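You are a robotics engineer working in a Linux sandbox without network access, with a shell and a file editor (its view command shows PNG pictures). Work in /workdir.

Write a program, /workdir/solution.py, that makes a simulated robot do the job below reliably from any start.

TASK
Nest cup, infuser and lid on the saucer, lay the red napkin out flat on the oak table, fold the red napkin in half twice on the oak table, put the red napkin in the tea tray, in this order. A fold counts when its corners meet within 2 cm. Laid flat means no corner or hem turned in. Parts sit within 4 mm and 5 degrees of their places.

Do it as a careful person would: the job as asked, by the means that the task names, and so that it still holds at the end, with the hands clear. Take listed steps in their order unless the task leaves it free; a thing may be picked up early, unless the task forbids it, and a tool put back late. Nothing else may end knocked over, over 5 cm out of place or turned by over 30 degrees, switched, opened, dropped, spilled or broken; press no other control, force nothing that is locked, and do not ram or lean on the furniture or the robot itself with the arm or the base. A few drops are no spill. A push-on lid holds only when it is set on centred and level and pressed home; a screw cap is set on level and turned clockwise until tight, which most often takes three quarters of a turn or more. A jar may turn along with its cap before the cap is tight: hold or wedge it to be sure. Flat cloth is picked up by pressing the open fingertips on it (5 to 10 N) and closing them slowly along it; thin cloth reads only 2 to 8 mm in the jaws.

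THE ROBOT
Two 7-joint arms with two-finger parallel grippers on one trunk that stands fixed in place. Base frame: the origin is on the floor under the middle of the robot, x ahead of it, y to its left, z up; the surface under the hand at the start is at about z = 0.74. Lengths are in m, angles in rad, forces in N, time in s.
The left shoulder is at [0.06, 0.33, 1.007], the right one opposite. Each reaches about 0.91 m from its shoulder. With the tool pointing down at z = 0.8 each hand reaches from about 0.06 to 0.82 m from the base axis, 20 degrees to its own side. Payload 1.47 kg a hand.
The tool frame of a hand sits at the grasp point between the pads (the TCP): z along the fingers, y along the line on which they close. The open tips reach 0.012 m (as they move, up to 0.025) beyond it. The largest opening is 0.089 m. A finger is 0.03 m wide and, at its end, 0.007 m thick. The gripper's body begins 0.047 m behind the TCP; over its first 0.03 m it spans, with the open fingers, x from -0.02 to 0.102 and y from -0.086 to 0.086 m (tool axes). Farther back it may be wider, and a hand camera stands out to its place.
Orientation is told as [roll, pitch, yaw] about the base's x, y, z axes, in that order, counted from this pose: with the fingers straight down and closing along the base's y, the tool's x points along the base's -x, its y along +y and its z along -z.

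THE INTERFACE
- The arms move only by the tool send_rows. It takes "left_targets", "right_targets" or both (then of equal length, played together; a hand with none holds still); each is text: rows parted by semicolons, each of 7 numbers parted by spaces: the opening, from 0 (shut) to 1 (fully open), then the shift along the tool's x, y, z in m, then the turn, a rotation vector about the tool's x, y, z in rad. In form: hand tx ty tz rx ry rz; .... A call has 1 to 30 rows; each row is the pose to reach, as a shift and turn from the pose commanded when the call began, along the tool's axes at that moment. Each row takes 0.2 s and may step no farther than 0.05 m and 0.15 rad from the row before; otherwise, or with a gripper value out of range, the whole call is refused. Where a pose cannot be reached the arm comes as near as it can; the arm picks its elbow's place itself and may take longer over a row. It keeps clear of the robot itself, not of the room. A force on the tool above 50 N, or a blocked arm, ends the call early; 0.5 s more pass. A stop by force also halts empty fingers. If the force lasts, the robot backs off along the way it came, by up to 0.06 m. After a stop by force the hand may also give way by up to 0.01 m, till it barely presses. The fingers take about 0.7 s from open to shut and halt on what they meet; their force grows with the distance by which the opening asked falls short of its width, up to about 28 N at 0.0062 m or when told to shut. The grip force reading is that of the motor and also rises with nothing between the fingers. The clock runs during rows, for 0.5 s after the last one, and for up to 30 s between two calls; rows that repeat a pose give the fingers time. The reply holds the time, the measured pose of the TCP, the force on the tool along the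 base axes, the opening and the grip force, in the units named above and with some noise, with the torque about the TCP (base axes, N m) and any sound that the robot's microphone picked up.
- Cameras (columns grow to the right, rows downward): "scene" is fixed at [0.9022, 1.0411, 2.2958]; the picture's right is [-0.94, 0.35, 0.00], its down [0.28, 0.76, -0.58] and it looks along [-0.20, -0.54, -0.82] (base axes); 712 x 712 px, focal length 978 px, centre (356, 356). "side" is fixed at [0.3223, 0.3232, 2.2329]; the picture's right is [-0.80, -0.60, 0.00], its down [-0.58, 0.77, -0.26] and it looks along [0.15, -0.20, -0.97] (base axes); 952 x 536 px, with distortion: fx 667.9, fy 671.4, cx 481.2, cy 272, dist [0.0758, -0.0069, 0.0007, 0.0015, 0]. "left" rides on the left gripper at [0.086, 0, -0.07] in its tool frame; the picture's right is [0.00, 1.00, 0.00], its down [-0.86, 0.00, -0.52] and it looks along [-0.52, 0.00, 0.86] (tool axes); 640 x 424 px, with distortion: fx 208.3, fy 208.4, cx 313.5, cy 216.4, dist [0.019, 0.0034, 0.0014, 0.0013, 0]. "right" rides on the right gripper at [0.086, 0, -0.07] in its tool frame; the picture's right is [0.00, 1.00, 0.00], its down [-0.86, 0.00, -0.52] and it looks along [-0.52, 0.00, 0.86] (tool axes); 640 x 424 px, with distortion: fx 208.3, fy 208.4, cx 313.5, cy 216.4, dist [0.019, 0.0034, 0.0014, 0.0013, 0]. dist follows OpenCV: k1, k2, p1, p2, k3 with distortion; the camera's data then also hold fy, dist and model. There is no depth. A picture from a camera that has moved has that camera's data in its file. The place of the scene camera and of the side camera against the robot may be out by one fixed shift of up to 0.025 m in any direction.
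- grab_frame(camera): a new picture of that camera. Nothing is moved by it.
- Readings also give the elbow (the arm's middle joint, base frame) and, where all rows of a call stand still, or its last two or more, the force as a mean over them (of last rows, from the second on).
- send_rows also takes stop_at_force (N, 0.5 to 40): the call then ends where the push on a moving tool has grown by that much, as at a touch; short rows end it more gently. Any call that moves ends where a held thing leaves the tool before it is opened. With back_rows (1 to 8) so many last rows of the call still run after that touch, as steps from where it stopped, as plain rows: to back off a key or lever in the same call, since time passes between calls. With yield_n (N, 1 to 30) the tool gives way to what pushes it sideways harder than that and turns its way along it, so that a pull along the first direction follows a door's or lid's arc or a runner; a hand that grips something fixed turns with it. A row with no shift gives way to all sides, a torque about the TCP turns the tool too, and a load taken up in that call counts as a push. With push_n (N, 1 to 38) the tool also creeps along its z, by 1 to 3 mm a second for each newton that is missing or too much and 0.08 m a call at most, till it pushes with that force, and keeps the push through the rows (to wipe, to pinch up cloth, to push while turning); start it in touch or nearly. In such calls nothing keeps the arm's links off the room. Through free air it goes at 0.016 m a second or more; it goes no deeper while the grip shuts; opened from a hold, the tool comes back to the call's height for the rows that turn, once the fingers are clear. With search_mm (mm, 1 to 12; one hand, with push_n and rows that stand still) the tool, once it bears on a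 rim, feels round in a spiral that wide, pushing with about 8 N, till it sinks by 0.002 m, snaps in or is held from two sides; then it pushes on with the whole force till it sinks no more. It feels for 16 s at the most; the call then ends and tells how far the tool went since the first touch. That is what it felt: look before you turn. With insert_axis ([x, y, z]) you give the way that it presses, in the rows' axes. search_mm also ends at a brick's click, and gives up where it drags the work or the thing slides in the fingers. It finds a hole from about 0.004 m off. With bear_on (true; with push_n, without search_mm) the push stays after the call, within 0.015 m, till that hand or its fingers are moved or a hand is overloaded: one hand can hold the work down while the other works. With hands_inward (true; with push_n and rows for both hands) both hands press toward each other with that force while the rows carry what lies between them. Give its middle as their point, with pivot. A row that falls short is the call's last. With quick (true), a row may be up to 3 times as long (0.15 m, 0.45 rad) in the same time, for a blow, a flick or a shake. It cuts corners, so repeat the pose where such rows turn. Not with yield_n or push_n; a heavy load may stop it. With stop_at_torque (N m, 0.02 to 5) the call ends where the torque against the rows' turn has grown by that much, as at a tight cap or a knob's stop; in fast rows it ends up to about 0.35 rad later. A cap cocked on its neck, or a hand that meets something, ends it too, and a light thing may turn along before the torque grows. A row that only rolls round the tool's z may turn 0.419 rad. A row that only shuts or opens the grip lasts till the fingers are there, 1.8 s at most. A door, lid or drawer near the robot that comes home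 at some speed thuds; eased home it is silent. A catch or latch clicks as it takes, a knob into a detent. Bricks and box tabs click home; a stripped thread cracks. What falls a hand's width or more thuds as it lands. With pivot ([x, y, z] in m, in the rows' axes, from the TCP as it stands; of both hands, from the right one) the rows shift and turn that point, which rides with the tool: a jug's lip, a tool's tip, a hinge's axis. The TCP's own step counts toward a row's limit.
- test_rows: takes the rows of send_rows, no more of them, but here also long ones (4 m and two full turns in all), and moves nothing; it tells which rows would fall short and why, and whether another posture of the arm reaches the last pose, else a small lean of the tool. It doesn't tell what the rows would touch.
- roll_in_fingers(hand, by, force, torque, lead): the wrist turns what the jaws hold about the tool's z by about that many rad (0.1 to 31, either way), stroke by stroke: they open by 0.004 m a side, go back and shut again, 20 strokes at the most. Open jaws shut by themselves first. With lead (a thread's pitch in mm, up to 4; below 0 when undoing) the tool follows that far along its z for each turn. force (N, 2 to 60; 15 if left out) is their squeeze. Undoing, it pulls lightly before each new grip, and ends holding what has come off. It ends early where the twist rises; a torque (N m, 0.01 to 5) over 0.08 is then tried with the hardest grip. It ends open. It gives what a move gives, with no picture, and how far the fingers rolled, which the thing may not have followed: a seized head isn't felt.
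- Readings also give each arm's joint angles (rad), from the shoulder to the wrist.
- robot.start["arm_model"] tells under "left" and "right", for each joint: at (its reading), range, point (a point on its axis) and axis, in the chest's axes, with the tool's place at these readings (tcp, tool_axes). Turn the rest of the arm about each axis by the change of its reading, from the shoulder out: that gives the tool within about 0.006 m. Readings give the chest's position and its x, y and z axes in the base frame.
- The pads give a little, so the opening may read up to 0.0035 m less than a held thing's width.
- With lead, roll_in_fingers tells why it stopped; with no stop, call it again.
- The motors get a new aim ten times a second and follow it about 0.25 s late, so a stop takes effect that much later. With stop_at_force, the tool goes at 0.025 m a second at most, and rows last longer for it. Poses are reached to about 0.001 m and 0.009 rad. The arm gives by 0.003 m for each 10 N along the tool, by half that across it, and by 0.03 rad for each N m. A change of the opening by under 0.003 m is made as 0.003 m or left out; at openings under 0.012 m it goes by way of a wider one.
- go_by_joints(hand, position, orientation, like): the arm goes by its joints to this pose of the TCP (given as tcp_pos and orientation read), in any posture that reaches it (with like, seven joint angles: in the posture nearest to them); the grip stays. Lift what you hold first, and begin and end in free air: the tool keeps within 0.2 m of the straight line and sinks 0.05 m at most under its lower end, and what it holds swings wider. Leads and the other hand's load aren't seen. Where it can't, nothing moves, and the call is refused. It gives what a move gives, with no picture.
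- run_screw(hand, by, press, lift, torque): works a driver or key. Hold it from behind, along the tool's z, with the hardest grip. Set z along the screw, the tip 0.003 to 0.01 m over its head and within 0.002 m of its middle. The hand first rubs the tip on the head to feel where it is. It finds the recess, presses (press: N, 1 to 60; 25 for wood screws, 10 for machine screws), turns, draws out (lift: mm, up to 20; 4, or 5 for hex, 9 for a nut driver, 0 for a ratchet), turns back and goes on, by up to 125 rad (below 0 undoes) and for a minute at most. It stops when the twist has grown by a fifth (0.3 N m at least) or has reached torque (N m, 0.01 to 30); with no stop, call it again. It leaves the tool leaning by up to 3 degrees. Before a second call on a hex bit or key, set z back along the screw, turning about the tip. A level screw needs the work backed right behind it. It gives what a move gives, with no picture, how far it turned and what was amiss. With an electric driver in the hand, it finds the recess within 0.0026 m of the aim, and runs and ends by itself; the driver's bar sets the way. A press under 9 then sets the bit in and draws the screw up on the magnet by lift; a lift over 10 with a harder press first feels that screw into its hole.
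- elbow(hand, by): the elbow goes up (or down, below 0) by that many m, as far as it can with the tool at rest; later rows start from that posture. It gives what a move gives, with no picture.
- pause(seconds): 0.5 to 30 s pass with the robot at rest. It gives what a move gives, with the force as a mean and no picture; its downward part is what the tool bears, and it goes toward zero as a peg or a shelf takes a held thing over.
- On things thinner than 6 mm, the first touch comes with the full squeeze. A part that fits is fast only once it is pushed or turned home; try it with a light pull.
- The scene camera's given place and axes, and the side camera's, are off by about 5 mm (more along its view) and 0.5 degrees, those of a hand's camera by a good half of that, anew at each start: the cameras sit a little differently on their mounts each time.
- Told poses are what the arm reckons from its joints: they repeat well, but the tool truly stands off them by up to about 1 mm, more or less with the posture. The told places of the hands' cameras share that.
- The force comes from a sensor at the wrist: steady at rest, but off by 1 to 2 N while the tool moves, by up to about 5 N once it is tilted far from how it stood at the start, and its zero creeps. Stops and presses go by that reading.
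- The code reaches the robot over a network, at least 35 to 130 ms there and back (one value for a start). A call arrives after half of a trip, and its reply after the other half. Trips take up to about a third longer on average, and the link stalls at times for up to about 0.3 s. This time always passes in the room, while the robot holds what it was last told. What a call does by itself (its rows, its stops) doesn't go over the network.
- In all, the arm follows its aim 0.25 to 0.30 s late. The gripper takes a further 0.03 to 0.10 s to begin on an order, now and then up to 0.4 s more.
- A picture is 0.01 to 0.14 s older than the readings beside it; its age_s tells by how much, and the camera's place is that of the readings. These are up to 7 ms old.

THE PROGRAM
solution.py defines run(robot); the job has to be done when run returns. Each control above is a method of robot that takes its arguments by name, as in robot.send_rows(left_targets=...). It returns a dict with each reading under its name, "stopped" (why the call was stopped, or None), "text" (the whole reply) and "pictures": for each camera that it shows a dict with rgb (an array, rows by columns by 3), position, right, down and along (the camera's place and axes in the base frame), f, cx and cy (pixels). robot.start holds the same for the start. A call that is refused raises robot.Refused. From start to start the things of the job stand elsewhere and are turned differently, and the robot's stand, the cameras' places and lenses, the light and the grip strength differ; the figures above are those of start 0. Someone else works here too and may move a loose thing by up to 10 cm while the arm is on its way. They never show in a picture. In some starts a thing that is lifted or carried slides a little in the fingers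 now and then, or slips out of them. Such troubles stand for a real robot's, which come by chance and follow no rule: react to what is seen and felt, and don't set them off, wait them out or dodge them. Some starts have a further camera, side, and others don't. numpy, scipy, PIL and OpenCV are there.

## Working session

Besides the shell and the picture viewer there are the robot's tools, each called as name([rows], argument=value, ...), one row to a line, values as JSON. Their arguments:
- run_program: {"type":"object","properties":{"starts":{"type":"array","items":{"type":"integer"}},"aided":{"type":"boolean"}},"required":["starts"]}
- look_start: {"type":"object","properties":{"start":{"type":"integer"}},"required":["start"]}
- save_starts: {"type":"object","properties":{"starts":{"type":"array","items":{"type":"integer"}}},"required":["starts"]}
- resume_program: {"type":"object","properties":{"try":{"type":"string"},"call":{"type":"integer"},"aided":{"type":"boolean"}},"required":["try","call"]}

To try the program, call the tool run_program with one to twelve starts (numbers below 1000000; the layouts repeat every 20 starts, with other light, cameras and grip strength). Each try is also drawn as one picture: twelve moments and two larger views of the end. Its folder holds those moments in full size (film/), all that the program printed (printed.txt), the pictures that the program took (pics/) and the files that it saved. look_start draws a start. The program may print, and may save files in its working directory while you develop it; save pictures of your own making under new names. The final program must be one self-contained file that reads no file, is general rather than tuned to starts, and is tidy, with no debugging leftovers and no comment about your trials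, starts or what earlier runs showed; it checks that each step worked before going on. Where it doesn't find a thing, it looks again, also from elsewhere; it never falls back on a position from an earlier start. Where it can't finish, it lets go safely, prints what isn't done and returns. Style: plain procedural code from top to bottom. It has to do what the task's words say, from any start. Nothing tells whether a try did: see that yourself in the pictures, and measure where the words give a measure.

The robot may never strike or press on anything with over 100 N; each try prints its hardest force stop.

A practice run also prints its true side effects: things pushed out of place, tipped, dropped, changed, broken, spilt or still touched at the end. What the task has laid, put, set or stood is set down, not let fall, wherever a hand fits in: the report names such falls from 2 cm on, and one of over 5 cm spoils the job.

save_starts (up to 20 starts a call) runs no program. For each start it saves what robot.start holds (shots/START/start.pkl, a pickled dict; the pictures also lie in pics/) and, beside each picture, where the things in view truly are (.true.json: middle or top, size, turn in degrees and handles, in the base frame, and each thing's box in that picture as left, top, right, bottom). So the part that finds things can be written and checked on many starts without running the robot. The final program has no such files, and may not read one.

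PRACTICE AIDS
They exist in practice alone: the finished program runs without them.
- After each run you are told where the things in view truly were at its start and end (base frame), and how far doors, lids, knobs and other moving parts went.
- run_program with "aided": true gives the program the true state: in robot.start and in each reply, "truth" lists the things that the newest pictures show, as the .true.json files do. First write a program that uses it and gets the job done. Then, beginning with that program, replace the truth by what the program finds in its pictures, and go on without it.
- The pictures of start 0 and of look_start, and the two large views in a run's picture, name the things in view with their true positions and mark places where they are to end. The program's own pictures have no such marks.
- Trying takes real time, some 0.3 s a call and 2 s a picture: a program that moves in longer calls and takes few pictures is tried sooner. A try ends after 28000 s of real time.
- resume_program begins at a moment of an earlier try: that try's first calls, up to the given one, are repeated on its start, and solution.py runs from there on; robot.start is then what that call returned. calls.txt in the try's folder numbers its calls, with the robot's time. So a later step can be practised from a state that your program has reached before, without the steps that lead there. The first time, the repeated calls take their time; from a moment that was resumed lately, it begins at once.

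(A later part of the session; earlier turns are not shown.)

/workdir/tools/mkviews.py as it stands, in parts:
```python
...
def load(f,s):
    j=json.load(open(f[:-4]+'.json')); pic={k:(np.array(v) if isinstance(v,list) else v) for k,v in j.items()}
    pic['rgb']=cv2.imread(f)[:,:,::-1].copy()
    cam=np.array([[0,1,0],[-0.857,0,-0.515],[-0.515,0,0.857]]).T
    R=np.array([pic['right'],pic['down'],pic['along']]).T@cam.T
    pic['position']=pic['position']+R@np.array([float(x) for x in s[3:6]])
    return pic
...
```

```bash
cd /workdir; cat src/70_fold.py src/75_stow.py src/90_run.py
```

```text
# ---------------------------------------------------------------- folding the napkin and putting it away

WIDE_PINCH = 0.85
# The most that the jaws read on a ridge of one layer, and the least on a ridge of two.
ONE_LAYER, TWO_LAYERS = 0.003, 0.00245
# The right hand's x and y, the turn (degrees) and the height on the way that lays the doubled napkin lengthwise.
CURVE = [(0.19, 0, 0, 0.93), (0.19, 0, 0, 0.85), (0.27, 0, 5, 0.83), (0.33, 0.02, 25, 0.81), (0.35, 0.035, 50, 0.79),
         (0.352, 0.035, 75, 0.776), (0.352, 0.03, 75, 0.746), (0.36, 0, 75, 0.745)]
SLANT = 0.3
# The way still to go, the height and the roll of the hands as they lay the hanging halves down, and as they slip off the fold.
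ROLLED = [(0.03, 0.17, 0.3), (0.185, 0.15, 0.65), (0.16, 0.125, 0.65), (0.125, 0.105, 0.65), (0.085, 0.085, 0.65), (0.05, 0.05, 0.65),
          (0.02, 0.014, 0.65), (0, 0.014, 0.65)]
ROLLED_OFF = [(-0.045, 0.014, 0.5), (-0.05, 0.06, 0.3), (0.02, 0.17, 0.0)]


def aim_pinches(view, grasps, opening):
    """The poses for pinches of the mapped napkin, after a close look that it is still there. None if it is not."""
    aims = {}
    for hand, grasp in grasps.items():
        close = map_cloth(look(hand), grasp['xy'], 0.2) if hover(hand, grasp, HOVER * UP) else None
        shift, alike = shift_between(view, close, grasp['xy']) if close else (None, 0.0)
        if alike < 0.85 - 0.2 * S['doubts']:
            S['doubts'] = min(S['doubts'] + 1, 2)
            return None
        aims[hand] = (grasp['pose'][0] + at(shift, 0), grasp['pose'][1])
    S['held'] = {hand: dict(grasp, opening=opening) for hand, grasp in grasps.items()}
    S['released'], S['doubts'] = [], 0
    return aims


def first_fold(view, corners):
    """Lifts the flat napkin by the middles of two hems, so that its halves hang together, and lays it down double."""
    mark_top()  # dbg
    ends = {'left': corners[[2, 3]].mean(0), 'right': corners[[0, 1]].mean(0)}
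    across = unit(heading(ends['left'] - ends['right']))
    grasps = pinch_pair(*([way for way in pinches(hand, ends[hand] - OUTWARD[hand] * 0.015 * across, across) if np.sin(way['yaw']) < 0]
                          for hand in HANDS))
    side = min(max(S['tray side'] + 0.07, 0.07), S['edge'] - 0.335)
    places = lambda steps: {hand: [(*(np.array([x, side + y]) + span * unit(np.radians(90 - turn))), z, np.radians(-90 - turn))
                                   for x, y, turn, z in steps] for hand, span in zip(HANDS, (0.302, 0))}
    aims = grasps and aim_pinches(view, grasps, PINCH)
    if aims:
        press(aims, PINCH)
    if aims and pinch(HANDS):
        for hand in HANDS:
            S['held'][hand]['flap'] = 1
        if (lead({hand: [(*fingertips(hand)[:2], 0.92, grasp['yaw'])] for hand, grasp in grasps.items()})
                and lead(places(CURVE[:1]), hold=2) and lead(places(CURVE[1:-2]))):
            lead(places(CURVE[-2:]), step=0.008)
        S['napkin'], S['folds'], S['fold side'] = np.array([0.48, side + 0.09]), 1, unit(np.radians(-CURVE[-1][2]))
    put_down()


def midline(view):
    """The middles of the strip's long edges, half way between its ends."""
    middle, along, _ = oblong(view)
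    along = along * np.sign(along[0])
    across = along[::-1] * [-1, 1]
    a, s = np.array([along, across]) @ (view['outline'] - middle).T
    ends = lambda side: np.mean([np.median(a[(end * a > 0.13) & (abs(s - side * 0.05) < 0.022)]) for end in (-1, 1)])
    edge = lambda side: np.median(s[(abs(a) < 0.03) & (side * s > 0)])
    return {hand: middle + ends(side) * along + edge(side) * across for hand, side in OUTWARD.items()}


def pinch_midline(view, tries):
    """Takes both layers of the strip at the middles of its crease and its hems. True if the hands hold them.

    The right hand lifts the crease into a tent, on which the left one closes without dragging one layer over the other."""
    edges = midline(view)
    across = unit(heading(edges['left'] - edges['right']))
    S['frame'] = (edges['left'] + edges['right']) / 2, across[::-1] * [1, -1], across; note('start')  # dbg
    spots = {'left': edges['left'] - 0.011 * across, 'right': edges['right'] + 0.018 * across}
    grasps = pinch_pair(*([way for way in pinches(hand, spots[hand], across) if OUTWARD[hand] * unit(way['yaw']) @ across < 0 < way['tilt']]
                          for hand in HANDS))
    opening = 0.46 + 0.08 * min(tries, 2)
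    aims = grasps and aim_pinches(view, grasps, opening)
    if not aims:
        return False
    press({'right': aims['right']}, opening)
    if not pinch(['right']) or (gap('right') < TWO_LAYERS and tries < 2):
        return False
    S['tilt']['right'] += 0.3
    lead({'right': [(*fingertips('right')[:2], TABLE + 0.05, yaw_of('right'))]}, step=0.008)
    S['tilt']['right'] -= 0.3
    note('raised')  # dbg
    p, R = aims['left']
    low = lambda opening: p + (tip_reach(opening) - TIP + 0.006) * UP
    move('left', p + 0.05 * UP, low(WIDE_PINCH), R=R, opening=WIDE_PINCH, step=0.012)
    look('left')  # dbg
    play({'left': [(low(g), R, g) for g in (0.7, 0.55, 0.4, 0.25, 0.1, 0, 0)]})
    note('pinch'); look('left'); look('right')  # dbg
    lead({hand: [(*fingertips(hand)[:2], TABLE + z, yaw_of(hand))] for hand, z in zip(HANDS, (0.02, 0.053))}, step=0.01)
    p, R = pos('right'), axes('right')
    play({'right': [(p, R, 0.35), (p - 0.016 * UP, R, 0.35)] + [(p - 0.033 * UP, R, g) for g in (0.35, 0.35, 0.1, 0, 0)]})
    note('deeper'); look('right')  # dbg
    return all(holds(hand) for hand in HANDS)


def rolled_poses(end, slant, span, steps):
    """The hands' poses in a stroke toward the robot that ends with the right fingertips at end."""
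    poses = {hand: [] for hand in HANDS}
    for hand, aside in zip(HANDS, (span, 0)):
        yaw = slant - OUTWARD[hand] * np.pi / 2
        for behind, z, roll in steps:
            R = tool(yaw, 0.05 * unit(yaw) + roll * unit(slant))
            poses[hand].append((at(end + behind * unit(slant) + aside * unit(slant + np.pi / 2), TABLE + z) - R @ [0.014, 0, TIP], R))
    return poses


def plan_rolled_lay(span):
    """The end and the slant of the stroke that keep best clear of the tray, the tea things and the arms' limits."""
    def merit(plan):
        end, slant = plan
        poses = rolled_poses(end, slant, span, ROLLED + ROLLED_OFF)['right']
        tray = min(tray_room(end + behind * unit(slant)) for behind in np.arange(-0.06, 0.2, 0.03))
        fits = all(in_reach('right', p, R, 0.003) and tea_room(p, R) > 0 for p, R in poses)
        return fits + 10 * min(tray, 0.055) - 0.5 * np.linalg.norm(end - [0.5, 0.05]) - 0.1 * abs(slant - SLANT)

    return max(((np.array([x, y]), slant) for x in (0.46, 0.48, 0.5, 0.52) for y in np.arange(0.05, 0.25, 0.01) for slant in (0.15, 0.3, 0.45)), key=merit)


def lay_rolled():
    """Lets the halves hang, and lays them down with the hands rolled, so that the layers bend little and keep their lengths."""
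    span = np.linalg.norm(fingertips('left') - fingertips('right')) + 0.001
    end, slant = plan_rolled_lay(span)
    log('   rolled', end, slant, span)  # dbg
    if (lead({hand: [(*fingertips(hand)[:2], TABLE + 0.16, yaw_of(hand))] for hand in HANDS}, step=0.02)
            and travel(rolled_poses(end, slant, span, ROLLED[:2]), step=0.025, hold=3)):
        S['frame'] = end, -unit(slant), unit(slant + np.pi / 2); note('hang'); look('left')  # dbg
        if travel(rolled_poses(end, slant, span, ROLLED[2:]), step=0.012):
            note('down'); look('left')  # dbg
            grip(HANDS, 0.25)
            travel(rolled_poses(end, slant, span, ROLLED_OFF[:-1]), step=0.008)
            travel(rolled_poses(end, slant, span, ROLLED_OFF[-1:]))
            S['held'] = {}
    S['folds'], S['fold side'] = 2, -unit(slant)
    S['napkin'] = end + 0.05 * unit(slant) + 0.07 * unit(slant + np.pi / 2)


def second_fold(view, tries):
    """Lifts the strip by its midline, so that its halves hang together, and lays them down."""
    if pinch_midline(view, tries):
        lay_rolled()
    put_down()
    note('end')  # dbg


def fold_side(view):
    """The way from the folded napkin's middle to its last fold."""
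    along = oblong(view)[1]
    return max((unit(heading(along) + k * np.pi / 2) for k in range(4)), key=lambda way: way @ S['fold side'])


def loose_corners(view):
    """The ways from the folded napkin's middle to where its corners should meet."""
    return [unit(heading(fold_side(view)) + turn) for turn in (-0.75 * np.pi, 0.75 * np.pi)[:3 - S['folds']]]


def hidden_mismatch(view, to_fold, to_side):
    """How far the corners under the top layer must be off, for the cloth that this layer takes from its corner to the folds."""
    if S['folds'] == 1:
        return abs(2 * min(to_fold, to_side) - 0.32)
    length = np.ptp(view['outline'] @ fold_side(view))
    return max(np.hypot(max(length + to_fold - 0.329, 0), max(to_side - 0.161, 0)), 0.319 - 2 * to_fold)


def corner_mismatch(view, outward):
    """Looks closely how far apart the corners lie that should meet this way."""
    close = look_down(outermost(view, outward) - 0.02 * outward, 0.17, 0.12)
    if close is None:
        return np.inf
    corner, alike = top_corner(close, outward)
    seen = np.array([corner] + [outermost(close, unit(heading(outward) + turn)) for turn in (-0.5, 0, 0.5)])
    apart = np.linalg.norm(seen[:, None] - seen, axis=-1).max()
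    view['top corner'], view['lag'] = corner, seen[1:].mean(0) - corner
    inside = (view['outline'] - corner) @ unit(heading(-outward) + np.array([-0.25, 0.25]) * np.pi)
    widths = [np.median([0, *inside[(abs(inside[:, 1 - k] - 0.04) < 0.02) & (inside[:, k] > 0.1), k]]) for k in (0, 1)]
    log('RES corner', 'spread %.1f alike %.2f hidden %.1f length %.1f' % (apart * 1000, alike, 1000 * hidden_mismatch(view, *widths), 1000 * np.ptp(view['outline'] @ fold_side(view))), np.round(np.array(widths) * 1000, 1), 'true', true_pairs())  # dbg
    show_close(close, seen)  # dbg
    return max(apart, hidden_mismatch(view, *widths)) if alike > 0.88 else np.inf


def fold_mismatch(view):
    """How far apart the corners of the folded napkin lie at the worst. Endless if it has not the shape that its folds should give it."""
    size = oblong(view)[2]
    log('RES folded?', S['folds'], size, 'fill %.3f' % (view['area'] / size.prod()), 'true', true_pairs())  # dbg
    if np.abs(size - [SIDE / S['folds'] + 0.008, SIDE / 2 + 0.008]).max() > 0.017 or view['area'] < 0.86 * size.prod():
        return np.inf
    mismatch = max(corner_mismatch(view, outward) for outward in loose_corners(view))
    move(napkin_hand(), at(pos(napkin_hand()), 0.97))
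    return mismatch

# ---------------------------------------------------------------- putting the napkin in the tray

SWEEP = 0.7
# How far from the fold's middle toward the hems the hand pinches, and how far outside the fold its outer finger comes down.
ASIDE, LANDING = 0.015, -0.001
# The way ahead and the height of a stroke that sets the hanging hems on the ground and lays the layers down after them.
LAY = [(-0.215, 0.28), (-0.215, 0.165), (-0.125, 0.12), (-0.085, 0.095), (-0.05, 0.065), (-0.025, 0.033), (-0.02, 0.008), (0, 0.005)]


def plan_carry(view):
    """The pinch that sweeps up the last fold, and the way along the tray in which it is laid down."""
    middle, outward = oblong(view)[0], fold_side(view)
    S['fold side'] = outward
    across = outward[::-1] * [1, -1]
    middle = middle + ASIDE * across
    a, s = np.array([outward, across]) @ (view['outline'] - middle).T
    spot = middle + (a[abs(s) < 0.02].max() + LANDING - SWEEP * WIDEST / 2) * outward
    S['frame'] = middle, -outward, across; note('carry')  # dbg
    free = S['tray way'] * np.sign((S['tray'] - S['stack']) @ S['tray way'])
    ways = []
    for hand in HANDS:
        for way, goal in ((free, S['tray'] + 0.15 * free), (-free, S['tray'])):
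            turn, goal = wrap(heading(way) - heading(outward)), goal + ASIDE * way[::-1] * [1, -1]
            ways += [dict(grasp, hand=hand, way=way, goal=goal, turn=turn)
                     for grasp in pinches(hand, spot, across, 0.05 * abs(turn) + 0.5 * (hand == 'left'), goal, turn)]
    return min(ways, key=lambda way: way['cost'], default=None)


def roll_out(hand, xy, way, yaw):
    """Draws the napkin along under the open fingertips, so that the edge that the pinch has tucked under rolls out behind it."""
    yaw = min((yaw + np.pi / 2, yaw - np.pi / 2), key=lambda y: abs(wrist_turn(hand, xy, y))
              - 30 * min(0.03, *(tea_room(at(xy + d * way, 0.77), tool(y)) for d in (0, 0.06))))
    p, R = tips_at(hand, at(xy, TRAY_FLOOR), yaw)
    move(hand, p + 0.05 * UP, R=R, opening=0.7)
    move(hand, p - 0.002 * UP, step=0.01)
    play({hand: [(pos(hand) + at(d * way, 0), R, 0.7) for d in [0] * 4 + list(np.linspace(0, 0.06, 8))]}, push_n=7)
    move(hand, pos(hand) + 0.04 * UP, step=0.02)


def carry_to_tray(view):
    """Lifts the folded napkin by all four layers at its last fold and lays it in the free part of the tray."""
    grasp = plan_carry(view)
    if grasp is None:
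        return
    hand, way, goal, yaw = grasp['hand'], grasp['way'], grasp['goal'], grasp['yaw'] + grasp['turn']
    log('   carry', hand, way, goal, round(grasp['cost'], 2), grasp['yaw'], grasp['tilt'], grasp['turn'])  # dbg
    if hand == 'right':
        park('left')
    places = lambda steps: {hand: [(*(goal + ahead * way), TRAY_FLOOR + z, yaw) for ahead, z in steps]}
    aims = aim_pinches(view, {hand: grasp}, SWEEP)
    if aims:
        press(aims, SWEEP)
    if not (aims and pinch([hand], -SWEEP * WIDEST / 2 * S['fold side'])):
        return put_down()
    note('pinch'); look(hand)  # dbg
    lifted = [(*(fingertips(hand)[:2] - 0.03 * S['fold side']), z, grasp['yaw']) for z in (TABLE + 0.1, TRAY_FLOOR + LAY[0][1])]
    if not (lead({hand: lifted}) and lead(places(LAY[:2]), hold=2) and holds(hand)):
        return put_down()
    S['frame'] = goal, -way, way[::-1] * [1, -1]; note('hang'); look(hand)  # dbg
    lead(places(LAY[2:-2]), step=0.02)
    lead(places(LAY[-2:]), step=0.008)
    note('down')  # dbg
    p, R = pos(hand), axes(hand)
    for rows in (((0.005, 0, 0.3), (0.015, 0, 0.6)), ((0.015, 0.02, 0.7), (0.015, 0.045, 0.7))):
        play({hand: [(p + at(ahead * way, z), R, g) for ahead, z, g in rows]})
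    S['held'] = {}
    look(hand)  # dbg
    roll_out(hand, goal - 0.04 * way - ASIDE * way[::-1] * [1, -1], -way, yaw)
    note('end'); look(hand)  # dbg
    lift_off([hand])
    park(hand)
    S['napkin'], S['fold side'] = goal - 0.075 * way, way


def draw_top_layer(view):
    """Pinches the top layer at its corner, which lags behind the others, and draws it out over them."""
    hand, inward = napkin_hand(), -loose_corners(view)[0]
    ways = tip_pinches(hand, {'at': view['top corner'], 'in': inward, 'match': 1.0}, inward - fold_side(view))
    grasp = min(ways, key=lambda way: way['cost'], default=None)
    aims = grasp and aim_pinches(view, {hand: grasp}, PINCH)
    if aims:
        log('   draw', hand, view['lag'] * 1000, round(grasp['cost'], 2), grasp['tilt'], grasp['inset'])  # dbg
        press(aims, PINCH)
        if pinch([hand]) and gap(hand) < ONE_LAYER:
            note('top pinched'); look(hand)  # dbg
            goal = fingertips(hand)[:2] + view['lag'] - 0.01 * grasp['flap'] * unit(heading(axes(hand)[:, 1]))
            lead({hand: [(*goal, ground(goal) + 0.025, yaw_of(hand))]}, step=0.008)
            note('top drawn'); look(hand)  # dbg
    put_down()



# ---------------------------------------------------------------- the job

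STEPS = ['nest the cup, the infuser and the lid on the saucer', 'lay the napkin flat', 'fold it twice', 'put it in the tray']
CORNERS_MEET = 0.02
# The time on the robot's clock after which it gives up.
PATIENCE = 6000


def begin(robot):
    S.update(robot=robot, reply=robot.start, opening={}, shift={}, tilt={}, held={}, released=[], tried=[], unturned=False, doubts=0,
             folds=0, done=0)
    for hand in HANDS:
        S['opening'][hand] = min(1.0, gap(hand) / WIDEST)
        S['shift'][hand] = np.zeros(3)
        S['tilt'][hand] = 0.0


def tolerance():
    """The mismatch of corners that is let pass: well under what is asked while there is time to fold anew, later more."""
    return np.interp(S['reply']['time'] / PATIENCE, [0.3, 0.7, 0.8, 0.85], [0.0175, CORNERS_MEET, CORNERS_MEET, 0.04])


def work_napkin():
    """Looks at the napkin and takes the step that its state asks for, till it lies folded in the tray.

    A fold whose corners do not meet is opened and made anew."""
    tries, worst = 0, 0.0
    while S['reply']['time'] < PATIENCE:
        if dbg_stop(): raise Failed('time')  # dbg
        view, folds = look_at_napkin(), S['folds']
        dbg_view(view)  # dbg
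        mismatch = fold_mismatch(view) if folds else 0.0
        worst = max(worst, mismatch) if folds else 0.0
        if folds == 0:
            corners = flat_corners(view)
            S['done'] = 1 if corners is None else 2
            if corners is None:
                spread_further(view)
            else:
                first_fold(view, corners)
        elif tries > 3 or mismatch > tolerance():
            S['done'] = 1
            shake_out(view, loose_corners(view), ONE_LAYER if tries < 2 else WIDEST)
        elif folds == 1:
            second_fold(view, tries)
        elif tray_room(view['outline']).max() > -0.008:
            S['done'] = 3
            locate_stack()
            carry_to_tray(view)
        else:
            S['done'] = 4
            return worst
        tries = tries + 1 if S['folds'] == folds else 0
    raise Failed('the napkin does not come to lie as it should')


def run(robot):
    begin(robot)
    try:
        survey()
        nest_tea()
        locate_tray()
        S['done'] = 1
        choose_lane()
        log('lane', S['lane'], S['tray side'], S['edge'], S['stack'], S['tray'], np.degrees(heading(S['tray way'])), S['shift'])  # dbg
        mismatch = work_napkin()
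        if not locate_stack():
            raise Failed('the lid does not show on the nested things any more')
        print('Done.' if mismatch <= CORNERS_MEET else "Not done: the napkin's corners do not meet within 2 cm.")
    except (Failed, robot.Refused) as trouble:
        print('Stopped: %s. Not done: %s.' % (trouble, '; '.join(STEPS[S['done']:] or STEPS[:1])))
        if S['held']:
            put_down()
    for hand in HANDS:
        park(hand)
```

```bash
cd /workdir; cat src/65_flatten.py; cat src/dbg.py; cat exp/su31.py; cat exp/w5.py; nproc
```

```text
# ---------------------------------------------------------------- laying the napkin flat

NEAR_HEM = 0.30
INSET, FLAP = 0.013, 0.034
# Strokes (x, z) of the hands. Drawn over the table's near edge, a hem that is turned under comes out again.
OVER_THE_EDGE = [(0.19, 1.08), (0.19, 0.94), (0.30, 0.91), (0.50, 0.795)]
TOWARD_THE_ROBOT = [(0.71, 1.08), (0.70, 1.04), (0.62, 1.005), (0.43, 0.80)]


def choose_lane():
    """y of the middle of the free strip of table on which the napkin is worked."""
    way = S['tray way']
    sides = np.linspace(-0.5, 0.5, 21)
    tray = np.array([S['tray'] + a * TRAY_SIZE[0] * way + b * TRAY_SIZE[1] * np.array([-way[1], way[0]]) for a in sides for b in sides])
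    S['tray side'] = tray[tray[:, 0] < 0.72, 1].max()
    S['lane'] = min(max(0.1, S['tray side'] + 0.25), (S['tray side'] + S['edge']) / 2)
    S['napkin'] = np.array([0.58, S['lane']])


def flat_corners(view):
    """The napkin's corners (near right, far right, far left, near left) if it lies flat, else None."""
    _, along, _ = oblong(view)
    if len(view['tips']) < 4 or view['area'] < 0.97 * SIDE ** 2:
        return None
    ways = sorted((unit(heading(along) + np.pi / 4 + k * np.pi / 2) for k in range(4)), key=heading)
    corners = np.array([max((tip['at'] for tip in view['tips']), key=lambda xy: xy @ way) for way in ways])
    sides = np.roll(corners, -1, 0) - corners
    lengths = np.linalg.norm(sides, axis=1)
    out = np.max([(view['outline'] - c) @ [s[1], -s[0]] / max(n, RES) for c, s, n in zip(corners, sides, lengths)], axis=0)
    log('   flat?', lengths, 'area %.4f' % view['area'], 'out %.4f %.4f' % (out.min(), out.max()), [round(t['match'], 2) for t in view['tips']])  # dbg
    if lengths.min() > SIDE - 0.011 and np.abs(out).max() < 0.011:
        return corners


def tip_worth(tip):
    failures = sum(np.linalg.norm(tip['at'] - xy) < 0.02 for xy in S['tried'])
    return tip['match'] + is_corner(tip) + 0.3 * max(0.0, 1.9 - tip['angle']) - 0.8 * failures


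def neighbours(a, b):
    """Whether two tips are true corners with one hem between them: their checks then differ."""
    return is_corner(a) and is_corner(b) and (a['kind'] - b['kind']) % 2 == 1


def tip_pinches(hand, tip, toward, goal=None, then=None):
    """The ways to pinch a tip. The cloth rises best along its weave; the ridge should point toward the other hand."""
    if tip['match'] > TRUE_CORNER:
        u, v = sorted((unit(heading(tip['in']) + s * np.pi / 4) for s in (-1, 1)), key=lambda hem: -(hem @ toward))
        options = [(INSET * u + FLAP * v, u, -v, 0.0, INSET), (FLAP * u + INSET * v, v, -u, 0.6, FLAP + 0.017)]
    else:
        u = unit(heading(tip['in']) + np.clip(wrap(heading(toward) - heading(tip['in'])), -0.8, 0.8))
        options = [(0.028 * tip['in'], unit(tip['weave'] + k * np.pi / 2), -tip['in'], 0.2, 0.035) for k in (0, 1)]
        options += [(0.026 * tip['in'], tip['in'], np.zeros(2), 0.0 if tip['angle'] < 1.1 else 0.5, 0.03)]
    turn = 0.0 if then is None else wrap(heading(then) - heading(u))
    return [dict(way, turn=turn, inset=inset, flap=np.sign(flap @ way['pose'][1][:2, 1]), end=np.sign(-offset @ way['pose'][1][:2, 0]))
            for offset, ridge, flap, cost, inset in options for way in pinches(hand, tip['at'] + offset, ridge, cost, goal, turn)]


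def stroke_of(view, left, right):
    """The way along x in which the hands lead the napkin with its face up, and the x at which they end."""
    across = left['at'] - right['at']
    if (view['middle'] - right['at']) @ [across[1], -across[0]] > 0:
        return -1, NEAR_HEM + 0.035
    return 1, NEAR_HEM + SIDE - 0.045


def choose_tips(view):
    """The two tips that are best to lift the napkin by, and the pinches for them (None if out of reach)."""
    options = []
    heap = view['area'] < 0.8 * SIDE ** 2
    tips = sorted(view['tips'], key=tip_worth)[-6:]
    for a in tips:
        for b in tips:
            apart = a['at'] - b['at']
            diagonal = heap and is_corner(a) and is_corner(b) and not neighbours(a, b)
            if (0.12 if heap else 0.24) < np.linalg.norm(apart) < SIDE + 0.012 and apart[1] > -0.3 * abs(apart[0]) and not diagonal:
                way, end = stroke_of(view, a, b)
                grasps = pinch_pair(*(tip_pinches(hand, tip, -side * apart, np.array([end, S['lane'] + side * 0.15]), [0, -side])
                                      for hand, tip, side in (('left', a, 1), ('right', b, -1))))
                worth = tip_worth(a) + tip_worth(b) + min(np.linalg.norm(apart), 0.3)
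                if heap:
                    worth += neighbours(a, b) * (3 if grasps else 1) + 0.5 * apart[1]
                else:
                    worth += 3 * way - 2.5 * (apart[1] > abs(apart[0])) * S['unturned']
                if grasps:
                    worth += 0.6 - 0.5 * (grasps['left']['cost'] + grasps['right']['cost'])
                if grasps or (view['area'] < 0.45 * SIDE ** 2 and b['at'][0] > 0.5):
                    options.append((worth, a, b, grasps))
    if not options:
        return None, tips[-1], None
    left, right, grasps = max(options, key=lambda option: option[0])[1:]
    apart = left['at'] - right['at']
    S['unturned'] = not heap and apart[1] > abs(apart[0])
    return left, right, grasps


def drag(tip):
    """The left hand draws the napkin by a tip to where the right hand reaches it."""
    goal = np.array([0.38, S['lane'] - 0.11])
    ways = [way for side in (-1, 1) for way in tip_pinches('left', tip, unit(heading(tip['in']) + side * 0.7))]
    grasp = min(ways, key=lambda way: way['cost'], default=None)
    if grasp is None:
        raise Failed('the napkin is out of reach')
    if pinch_tips({'left': tip}, {'left': grasp}):
        start = fingertips('left')[:2]
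        if np.linalg.norm(start - goal) > 0.2:
            turn = wrap(heading(start - goal) - heading(tip['in']))
            yaw = np.pi + heading(goal - SHOULDER['left']) + np.clip(wrist_turn('left', goal, grasp['yaw']) + turn, -2.4, 2.4)
            lead({'left': [(*start, TABLE + 0.05, grasp['yaw']), (*(goal + SKIM * unit(heading(start - goal))), TABLE + 0.04, yaw)]})
            skim('left', goal, yaw)
            S['napkin'] = goal + [0.14, 0.11]
        else:
            lay_in_line('left')
    put_down()


def shake_out(view, ways=(), thickest=WIDEST):
    """Lifts the napkin by one corner, if it can by one that points one of these ways, so that it falls open, and lays it out."""
    hand = napkin_hand()
    inner = {'at': view['middle'], 'in': unit(0), 'match': 0.0, 'angle': np.pi, 'weave': 0.0}
    loose = lambda tip: any((tip['at'] - view['middle']) @ way > 0.1 and tip['in'] @ way < -0.8 for way in ways)
    options = [(tip_worth(tip) + 2 * loose(tip) - way['cost'], tip, way) for tip in view['tips'] + [inner]
               for side in (-1, 1) for way in tip_pinches(hand, tip, unit(heading(tip['in']) + side * 0.7))]
    if not options:
        raise Failed('the napkin is out of reach')
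    _, tip, grasp = max(options, key=lambda option: option[0])
    log('shake', hand, tip['at'], round(tip['match'], 2))  # dbg
    if pinch_tips({hand: tip}, {hand: grasp}) and gap(hand) < thickest:
        S['folds'] = 0
        lay_in_line(hand)
    put_down()


def spread_and_lay(view, left, right, grasps):
    """Lifts the napkin by two tips, draws them apart and lays it down in one long stroke."""
    if not pinch_tips({'left': left, 'right': right}, grasps):
        return put_down()
    way, end = stroke_of(view, left, right)
    yaws = {}
    for hand, grasp in grasps.items():
        spot = np.array([0.5, S['lane'] + OUTWARD[hand] * 0.15])
        yaws[hand] = np.pi + heading(spot - SHOULDER[hand]) + np.clip(wrist_turn(hand, spot, grasp['yaw']) + grasp['turn'], -2.5, 2.5)
    places = lambda half, *steps: {hand: [(x, S['lane'] + OUTWARD[hand] * half, z, yaws[hand]) for x, z in steps] for hand in HANDS}
    half = np.linalg.norm(fingertips('left') - fingertips('right')) / 2
    full = (SIDE - grasps['left']['inset'] - grasps['right']['inset']) / 2 - 0.001
    one_hem = neighbours(left, right) and min(left['match'], right['match']) > TRUE_CORNER
    if half > full - 0.006 or (one_hem and view['area'] < 0.8 * SIDE ** 2):
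        half = full = max(full, min(half, 0.152))
    log('   lay', 'way', way, 'half %.3f' % half, [(round(wrap(g['yaw']), 1), g['tilt'], round(g['turn'], 1), round(g['inset'], 3)) for g in grasps.values()])  # dbg
    if not (lead({hand: [(*fingertips(hand)[:2], 0.9, grasps[hand]['yaw'])] for hand in HANDS}, step=0.04)
            and lead(places(half, (0.44, 1.09)), step=0.04)):
        return put_down()
    if half < full:
        half = full if lead(places(full, (0.44, 1.09)), step=0.002, stop_at_force=2) else (fingertips('left') - fingertips('right'))[1] / 2 - 0.01
        log('   taut %.3f' % (2 * half), gap('left'), gap('right'))  # dbg
    stroke = OVER_THE_EDGE if way > 0 else TOWARD_THE_ROBOT
    if all(holds(hand) for hand in HANDS) and lead(places(half, (0.44, 1.09), stroke[0]), step=0.03, hold=3):
        snap(HANDS, 'hang')  # dbg
        if lead(places(half, *stroke[1:], (end - way * 0.03, TABLE + 0.036))):
            lead(places(half, (end - way * SKIM, TABLE + 0.005), (end, TABLE + 0.004)), step=0.008)
    S['napkin'], S['area'] = np.array([0.48, S['lane']]), view['area']
    put_down()


def spread_further(view):
    """One step toward a flat napkin: by two tips if both hands reach them, else by one."""
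    if napkin_hand() == 'right':
        return shake_out(view)
    left, right, grasps = choose_tips(view)
    log('pair' if grasps else 'drag', *[(t['at'], round(t['match'], 2), int(t['kind'])) for t in (left, right) if t])  # dbg
    if grasps:
        spread_and_lay(view, left, right, grasps)
    else:
        drag(right)
import time, pickle
T0 = time.time()
np.set_printoptions(precision=4, suppress=True, linewidth=220)
def log(*a):
    with open('log.txt', 'a') as f:
        print('%6.1f %4.0f' % (S['reply']['time'], time.time() - T0), *a, file=f)
def save(hand, pic):
    S['n'] = S.get('n', 0) + 1
    with open('shots.txt', 'a') as f:
        print(S['n'], hand, S['reply']['time'], *S['shift'][hand], file=f)
def truth(name, cam='scene'):
    for t in S['robot'].grab_frame(camera=cam).get('truth', []):
        if name in t['name'] and 'centre' in t: return t
def true_log(name, cam, tag=''):
    if 'truth' not in S['robot'].start: return
    t = truth(name, cam)
    if t: log('   TRUE', tag, name, {k: v for k, v in t.items() if k in ('centre', 'tilt', 'foot_top_z', 'own_corners', 'lies_open', 'top_z')})
    return t

def show(v, text=''):
    t = true_log('napkin', 'scene')
    im = np.uint8(np.clip(v['top'] - 8, 0, 255))[::-1, ::-1].copy(); n = im.shape[0]
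    P = lambda p: (int(round(n - 1 - (p[1] - v['corner'][1]) / RES)), int(round(n - 1 - (p[0] - v['corner'][0]) / RES)))
    for p in v['outline'][::3]: im[P(p)[1], P(p)[0]] = (0, 0, 255)
    for p in (t['own_corners'] if t else ()): cv2.circle(im, P(p), 6, (0, 255, 255), 2)
    for k in v.get('tips', ()):
        cv2.line(im, P(k['at']), P(k['at'] + 0.02 * k['in']), (0, 255, 0) if k['match'] > 0.75 else (255, 0, 255) if 'known' in k else (0, 0, 0), 2)
        q = P(k['at'] - 0.018 * k['in']); cv2.putText(im, '%d' % (k['match'] * 100), (q[0] - 12, q[1] + 5), 0, 0.6, (0, 0, 0), 2)
    c = P((v['outline'].min(0) + v['outline'].max(0)) / 2); h = 220
    im = np.pad(im, ((h, h), (h, h), (0, 0)))[c[1]:c[1] + 2 * h, c[0]:c[0] + 2 * h].copy()
    S['v'] = S.get('v', 0) + 1
    cv2.putText(im, '%d t%.0f A%.2f %s %s' % (S['v'], S['reply']['time'], v['area'] / SIDE ** 2, t and t['lies_open'], text), (3, 432), 0, 0.7, (255, 255, 255), 2)
    cv2.imwrite('v%02d.jpg' % S['v'], im[:, :, ::-1])
import os
def ticket(name):
    for k in range(100):
        try:
            os.mkdir('/tmp/tk_%s_%d' % (name, k)); return k
        except FileExistsError: pass
def setup(robot, edge=0.54, lane=0.25, stack=(0.49, -0.45), tray=(0.481, -0.357, 23)):
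    begin(robot); S.update(edge=edge, lane=lane, stack=np.array(stack), tray=np.array(tray[:2])); S['tray way'] = unit(np.radians(tray[2]))
    for h in HANDS:
        if gap(h) < 0.012: S['opening'][h] = 0.0
def tc(cam='scene'):
    return np.array(truth('napkin', cam)['own_corners'])

import traceback
def guarded(f, *a):
    try:
        return f(*a)
    except Failed as e:
        print('FAILED', e); log('FAILED', e)
    except Exception as e:
        print('CRASH', repr(e)[:100]); log(traceback.format_exc())

FILM = []
def snap(hands, tag):
    if not S.get('snap'): return
    for hand in hands:
        pic = S['robot'].grab_frame(camera=hand)['pictures'][hand]
        u, v = project(pic, (pos(hand) + axes(hand) @ [0.014, 0, TIP])[None])[0][0].astype(int)
        im = pic['rgb'][max(v - 70, 0):v + 40, u - 90:u + 90, ::-1].copy()
        cv2.putText(im, '%s %s %.0f' % (hand[0], tag, S['reply']['time']), (2, 10), 0, 0.35, (255, 255, 255), 1)
        FILM.append(im); cv2.imwrite('f%03d_%s.png' % (len(FILM), tag), im)

def pairs(c):
    d = np.linalg.norm(c[:, None] - c, axis=-1)
    return np.round(1000 * np.sort(d[np.triu_indices(4, 1)]))
def note(tag, seen=None):
    if 'truth' not in S['robot'].start: return
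    middle, along, across = S['frame']
    loc = lambda p: np.round(1000 * (np.asarray(p)[..., :2] - middle) @ np.array([along, across]).T).astype(int)
    c = tc()
    if tag == 'start' and 'top' in S:
        T, B = (k[np.argsort(c[k, :2] @ along)] for k in (S['top'][:2], S['top'][2:])); S['order'] = [B[0], T[0], T[1], B[1]]
    elif tag == 'start' or 'order' not in S: S['order'] = np.argsort(c[:, :2] @ along + np.sign((c[:, :2] - middle) @ along) * 10 + c[:, 2] * 20)
    c = c[S['order']]
    log('RES', tag, 'a', loc(c)[:, 0], 's', loc(c)[:, 1], 'z', np.round(1000 * (c[:, 2] - TABLE)).astype(int), 'max', int(pairs(c)[-1]),
        *([None if seen[h] is None else loc(seen[h]) for h in HANDS] if seen else ['tip', loc(fingertips('left')), gap('left'), gap('right')]))
def mark_top():
    if 'truth' in S['robot'].start: S['top'] = np.argsort(tc()[:, 0])

def true_pairs():
    return pairs(tc()) if 'truth' in S['robot'].start else ''
def dbg_stop():
    return time.time() - T0 > S.get('cap', 1e9)
def dbg_view(view):
    pickle.dump(({k: view[k] for k in ('outline', 'area', 'middle', 'tips', 'corner')}, S['folds'], S.get('fold side'), S['stack'], S['tray'], S['tray way']), open('view%02d.pkl' % S['v'], 'wb'))
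def show_close(v, seen):
    im = np.uint8(np.clip(v['top'] - 8, 0, 255))[::-1, ::-1].copy(); n = im.shape[0]
    im = cv2.resize(im, None, fx=3, fy=3, interpolation=cv2.INTER_CUBIC)
    P = lambda p: (int(round(3 * (n - 0.5 - (p[1] - v['corner'][1]) / RES))), int(round(3 * (n - 0.5 - (p[0] - v['corner'][0]) / RES))))
    for p in v['outline'][::2]: cv2.circle(im, P(p), 1, (0, 0, 255), -1)
    if 'truth' in S['robot'].start:
        for p in tc(): cv2.circle(im, P(p), 5, (0, 255, 255), 1)
    for k, p in enumerate(seen): cv2.drawMarker(im, P(p), (0, 255, 0) if k == 0 else (255, 0, 0), cv2.MARKER_CROSS, 10, 1)
    S['c'] = S.get('c', 0) + 1
    im = im[n * 3 // 2 - 150:n * 3 // 2 + 150, n * 3 // 2 - 150:n * 3 // 2 + 150].copy()
    cv2.putText(im, 't%.0f' % S['reply']['time'], (3, 292), 0, 0.6, (255, 255, 255), 2)
    cv2.imwrite('c%02d.jpg' % S['c'], im[:, :, ::-1])
def resume(robot):
    setup(robot, 0.444, 0.1, [0.3341, -0.2977], [0.495, -0.3, 178.5]); S['tray side'] = -0.16402384964236658
    S['shift'] = {h: np.array(v) for h, v in {'right': [-0.00317, 0.002, 0.00246], 'left': [-0.00188, 0.00107, 0.00285]}.items()}
def run(robot):
    resume(robot); guarded(job, robot)

def step5(st):
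    global ASIDE, LANDING
    view, folds = look_at_napkin(), S['folds']
    dbg_view(view)
    mismatch = fold_mismatch(view) if folds else 0.0
    stowed = tray_room(view['outline']).max() < -0.008
    true = true_pairs()[-1 if folds == 2 else 1] if folds else 0
    if folds:
        log('RES verdict folds', folds, 'stowed', stowed, 'mismatch %.1f' % (mismatch * 1000), 'true', true, 'lag', np.round(view.get('lag', np.zeros(2)) * 1000), 'tries', st['tries'], 'repairs', st['repairs'])
    if folds == 2:
        f = fold_side(view); S['frame'] = oblong(view)[0], -f, f[::-1] * [1, -1]; note('state')
    if folds == 0:
        st['repairs'] = st['shakes'] = 0
        corners = flat_corners(view)
        spread_further(view) if corners is None else first_fold(view, corners)
    elif folds == 1 and st['tries'] <= 3 and mismatch < 0.02 and not st['shakes']:
        second_fold(view, st['tries'])
    elif folds == 2 and not st['shakes'] and not stowed and st['tries'] < 3 and true <= 32 and np.isfinite(mismatch):
        k = ticket('b206')
        ASIDE, LANDING = (0.015, 0.04)[k % 2], (-0.002, 0.003)[k // 2 % 2]
        log('RES variant', ASIDE, LANDING)
        locate_stack()
        carry_to_tray(view)
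    elif folds == 2 and not st['shakes'] and np.isfinite(mismatch) and np.linalg.norm(view['lag']) > 0.009 and (st['repairs'] == 0 or (st['repairs'] == 1 and mismatch > 0.0175)):
        st['repairs'] += 1
        draw_top_layer(view)
    else:
        st['shakes'] += 1
        shake_out(view, loose_corners(view), ONE_LAYER if st['shakes'] < 3 else WIDEST)
    st['tries'] = st['tries'] + 1 if S['folds'] == folds else 0

def work_napkin():
    st = dict(tries=0, repairs=0, shakes=0); crashes = 0
    while not dbg_stop():
        try:
            step5(st)
        except (Failed, S['robot'].Refused):
            raise
        except Exception:
            log('CRASH', traceback.format_exc()); crashes += 1; st['shakes'] += 1
            put_down()
            if crashes > 5: break
    raise Failed('time')

whole = run
def run(robot):
    S['cap'] = 3900
    guarded(whole, robot)
2
```

```bash
cd /workdir; cat src/25_survey.py src/50_survey.py; grep -n "def tray_room" -A14 src/*.py; grep -n "def ground" -A6 src/*.py; grep -n "def oblong" -A12 src/*.py; python - <<'E'
import glob,pickle,numpy as np,re
seen={}
for f in sorted(glob.glob('runs/20[0-6]_*/view*.pkl')):
    s=int(re.search(r'start(\d+)',f).group(1))%20
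    v,folds,fs,stack,tray,way=pickle.load(open(f,'rb'))
    if s not in seen or folds==2 and seen[s][0]!=2: seen[s]=(folds,np.round(v['middle'],2),np.round(stack,3),np.round(tray,3),round(np.degrees(np.arctan2(way[1],way[0]))),f)
for k in sorted(seen): print(k,seen[k])
E
grep -h "lane" runs/*/log.txt | awk '{$1="";$2="";print substr($0,1,140)}' | grep -v "^ *$" | wc -l
```

```text
# ---------------------------------------------------------------- seeing the table and the tray

def find_tray(pic):
    """The tray, a dark rectangle on the light table: its middle, its long direction and how well it shows."""
    res, corner = 0.005, np.array([0.10, -0.85])
    top = topview(pic, corner, (190, 250), res, TRAY_FLOOR + 0.01)[..., 0].astype(np.float32)
    seen = cv2.erode(np.uint8(top > 0), np.ones((7, 7)))
    light = cv2.GaussianBlur(np.log(top + 10), (0, 0), 1.2)
    rise = [cv2.Sobel(light, cv2.CV_32F, *order) / 8 * seen for order in ((0, 1), (1, 0))]
    i, j = np.mgrid[-56:57, -56:57] * res
    best = (0.0, None, 0.0)
    for angle in np.radians(np.arange(0, 180, 1.5)):
        score = 0
        for way, (length, width) in ((unit(angle), TRAY_SIZE), (unit(angle + np.pi / 2), TRAY_SIZE[::-1])):
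            u, v = i * way[0] + j * way[1], j * way[0] - i * way[1]
            k = np.sign(u) * np.exp(-0.5 * ((np.abs(u) - length / 2) / 0.004) ** 2) * (np.abs(v) < width / 2 - 0.015)
            slope = np.tanh((rise[0] * way[0] + rise[1] * way[1]) / 0.12)
            score = score + cv2.filter2D(np.float32(slope), -1, np.float32(k / np.abs(k).sum() / 2))
        if score.max() > best[0]:
            best = (score.max(), corner + res * np.array(np.unravel_index(score.argmax(), score.shape)), angle)
    return best[1], best[2], best[0]


def find_left_edge(pic):
    """y of the table's left edge: the first change of colour that runs all along the table. None if there is none."""
    res, corner = 0.002, np.array([0.42, 0.24])
    top = cv2.GaussianBlur(topview(pic, corner, (180, 230), res, TABLE).astype(np.float32), (0, 0), 1)
    change = np.abs(top[:, 4:] - top[:, :-4]).sum(-1) / (top[:, :-4].sum(-1) + 30)
    line = np.percentile(change, 40, axis=0)
    if line.max() < 0.10:
        return None
    first = np.argmax(line > 0.10)
    return corner[1] + res * (first + line[first:first + 4].argmax() + 2)


def tray_room(xy):
    """How far places are outside the tray's rim."""
    over = np.abs((np.asarray(xy)[..., :2] - S['tray']) @ np.array([S['tray way'], S['tray way'][::-1] * [-1, 1]]).T) - TRAY_SIZE / 2
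    return np.linalg.norm(np.maximum(over, 0), axis=-1) + np.minimum(over.max(-1), 0)


def ground(xy):
    return TRAY_FLOOR if tray_room(xy) < 0 else TABLE
# ---------------------------------------------------------------- looking round

PARK = {'left': np.array([0.42, 0.46, 1.10]), 'right': np.array([0.45, -0.36, 1.10])}
TRAY_VIEWS = [(0.58, -0.25, 1.10), (0.60, -0.08, 1.06), (0.60, -0.42, 1.06), (0.45, -0.25, 1.06)]


def go(hand, p, R):
    """Goes to a pose through free air, by the joints if it is far or turned much."""
    turn = Rotation.from_matrix(axes(hand).T @ R).magnitude()
    if (turn > 0.8 or np.linalg.norm(p - pos(hand)) > 0.25) and min(p[2], pos(hand)[2]) > 0.9 and jump(hand, p, R):
        return True
    return move(hand, p, R=R)


def park(hand):
    if pos(hand)[2] < 0.95:
        move(hand, at(pos(hand), 0.96))
    if np.linalg.norm(pos(hand) - PARK[hand]) > 0.01 and not jump(hand, PARK[hand], tool()):
        move(hand, PARK[hand], R=tool())


def calibrate(hand, poses):
    """Measures where the hand's camera truly sits, from its own fingertips in front of the light table."""
    brightest = 0
    for p, R in poses:
        go(hand, p, R)
        pic = look(hand)
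        brightest = np.maximum(brightest, pic['rgb'])
        shift = camera_shift(dict(pic, rgb=brightest), pos(hand), axes(hand))
        log('shift', hand, shift)  # dbg
        if shift is not None:
            S['shift'][hand] = shift
            return


def locate_tray():
    """Looks from one place after another where the tray stands. True if it shows."""
    for view in TRAY_VIEWS:
        go('right', np.array(view), tool())
        middle, angle, score = find_tray(look('right'))
        if score > 0.5:
            S['tray'], S['tray way'] = middle, unit(angle)
            log('tray', middle, np.degrees(angle), score)  # dbg
            return True
    return False


def survey():
    """Finds the tray and the table's left edge, and measures how the hands' cameras sit."""
    grip(HANDS, 1.0)
    if pos('right')[1] < -0.4:
        move('right', PARK['right'])
    park('left')
    calibrate('right', [(np.array([x, y, 0.98]), tool(np.pi / 2)) for x, y in ((0.58, 0.02), (0.62, 0.04), (0.55, 0.0))])
    if not locate_tray():
        raise Failed('the tea tray is not found')
    for x, y in ((0.60, 0.36), (0.62, 0.48), (0.58, 0.28)):
        go('left', np.array([x, y, 1.08]), tool())
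        S['edge'] = find_left_edge(look('left'))
        if S['edge']:
            break
    else:
        raise Failed("the table's edge is not found")
    calibrate('left', [(np.array([x, S['edge'] - dy, 0.91]), tool()) for x, dy in ((0.52, 0.2), (0.6, 0.19), (0.55, 0.23))])
    park('left')
    log('edge', S['edge'])  # dbg

src/25_survey.py:36:def tray_room(xy):
src/25_survey.py-37-    """How far places are outside the tray's rim."""
src/25_survey.py-38-    over = np.abs((np.asarray(xy)[..., :2] - S['tray']) @ np.array([S['tray way'], S['tray way'][::-1] * [-1, 1]]).T) - TRAY_SIZE / 2
src/25_survey.py-39-    return np.linalg.norm(np.maximum(over, 0), axis=-1) + np.minimum(over.max(-1), 0)
src/25_survey.py-40-
src/25_survey.py-41-
src/25_survey.py-42-def ground(xy):
src/25_survey.py-43-    return TRAY_FLOOR if tray_room(xy) < 0 else TABLE
src/25_survey.py:42:def ground(xy):
src/25_survey.py-43-    return TRAY_FLOOR if tray_room(xy) < 0 else TABLE
src/35_see_cloth.py:165:def oblong(view):
src/35_see_cloth.py-166-    """The least rectangle round the napkin: its middle, the way of its long side, and its size."""
src/35_see_cloth.py-167-    middle, size, angle = cv2.minAreaRect(np.float32(view['outline']))
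src/35_see_cloth.py-168-    return np.array(middle), unit(np.radians(angle) + (size[0] < size[1]) * np.pi / 2), np.sort(size)[::-1]
src/35_see_cloth.py-169-
src/35_see_cloth.py-170-
src/35_see_cloth.py-171-def shift_between(view, close, xy):
src/35_see_cloth.py-172-    """How far a close map shows the checks round xy from where an earlier map has them, and how alike the maps are (0 to 1)."""
src/35_see_cloth.py-173-    patch = xy + grid(0.05, 0.0025)
src/35_see_cloth.py-174-    patch = patch[(sample(view, 'mask', patch) > 0.5) & (sample(close, 'seen', patch) > 0.5)]
src/35_see_cloth.py-175-    shifts = grid(0.009, 0.001)
src/35_see_cloth.py-176-    if len(patch) < 100:
src/35_see_cloth.py-177-        return np.zeros(2), 0.0
0 (2, array([0.52, 0.11]), array([ 0.486, -0.452]), array([ 0.535, -0.3  ]), 72, 'runs/206_start60/view05.pkl')
1 (2, array([0.53, 0.11]), array([ 0.689, -0.31 ]), array([ 0.545, -0.375]), 24, 'runs/205_start41/view10.pkl')
2 (0, array([0.65, 0.23]), array([ 0.334, -0.42 ]), array([ 0.485, -0.355]), 23, 'runs/205_start42/view01.pkl')
3 (2, array([0.51, 0.24]), array([ 0.442, -0.28 ]), array([ 0.465, -0.13 ]), 84, 'runs/206_start63/view17.pkl')
4 (2, array([0.52, 0.11]), array([ 0.684, -0.144]), array([ 0.53 , -0.195]), 18, 'runs/205_start44/view07.pkl')
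5 (2, array([0.52, 0.11]), array([ 0.386, -0.555]), array([ 0.45, -0.41]), 69, 'runs/205_start45/view11.pkl')
6 (2, array([0.52, 0.12]), array([ 0.329, -0.185]), array([ 0.49 , -0.185]), 0, 'runs/205_start46/view12.pkl')
7 (0, array([0.58, 0.44]), array([ 0.422, -0.013]), array([ 0.495, -0.16 ]), 115, 'runs/205_start47/view01.pkl')
8 (2, array([0.49, 0.26]), array([ 0.42 , -0.261]), array([ 0.44 , -0.105]), 84, 'runs/205_start48/view08.pkl')
9 (2, array([0.52, 0.11]), array([ 0.4  , -0.222]), array([ 0.455, -0.37 ]), 106, 'runs/205_start49/view06.pkl')
10 (2, array([0.52, 0.1 ]), array([ 0.694, -0.258]), array([ 0.535, -0.285]), 9, 'runs/205_start50/view09.pkl')
11 (2, array([0.52, 0.11]), array([ 0.334, -0.298]), array([ 0.495, -0.3  ]), 178, 'runs/200_start31/view05.pkl')
12 (2, array([0.52, 0.1 ]), array([ 0.407, -0.25 ]), array([ 0.41, -0.41]), 88, 'runs/205_start52/view08.pkl')
13 (2, array([0.52, 0.11]), array([ 0.659, -0.359]), array([ 0.53 , -0.275]), 147, 'runs/205_start53/view07.pkl')
14 (2, array([0.52, 0.11]), array([ 0.72 , -0.295]), array([ 0.57 , -0.245]), 160, 'runs/206_start74/view05.pkl')
15 (2, array([0.54, 0.11]), array([ 0.399, -0.388]), array([ 0.555, -0.36 ]), 10, 'runs/200_start35/view05.pkl')
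16 (2, array([0.49, 0.26]), array([0.527, 0.052]), array([ 0.49, -0.1 ]), 75, 'runs/205_start56/view09.pkl')
17 (2, array([0.53, 0.11]), array([ 0.438, -0.434]), array([ 0.455, -0.275]), 87, 'runs/200_start37/view06.pkl')
18 (2, array([0.52, 0.11]), array([ 0.632, -0.423]), array([ 0.54, -0.3 ]), 128, 'runs/206_start78/view15.pkl')
19 (2, array([0.54, 0.14]), array([ 0.432, -0.12 ]), array([ 0.53 , -0.245]), 129, 'runs/206_start79/view21.pkl')
95
```

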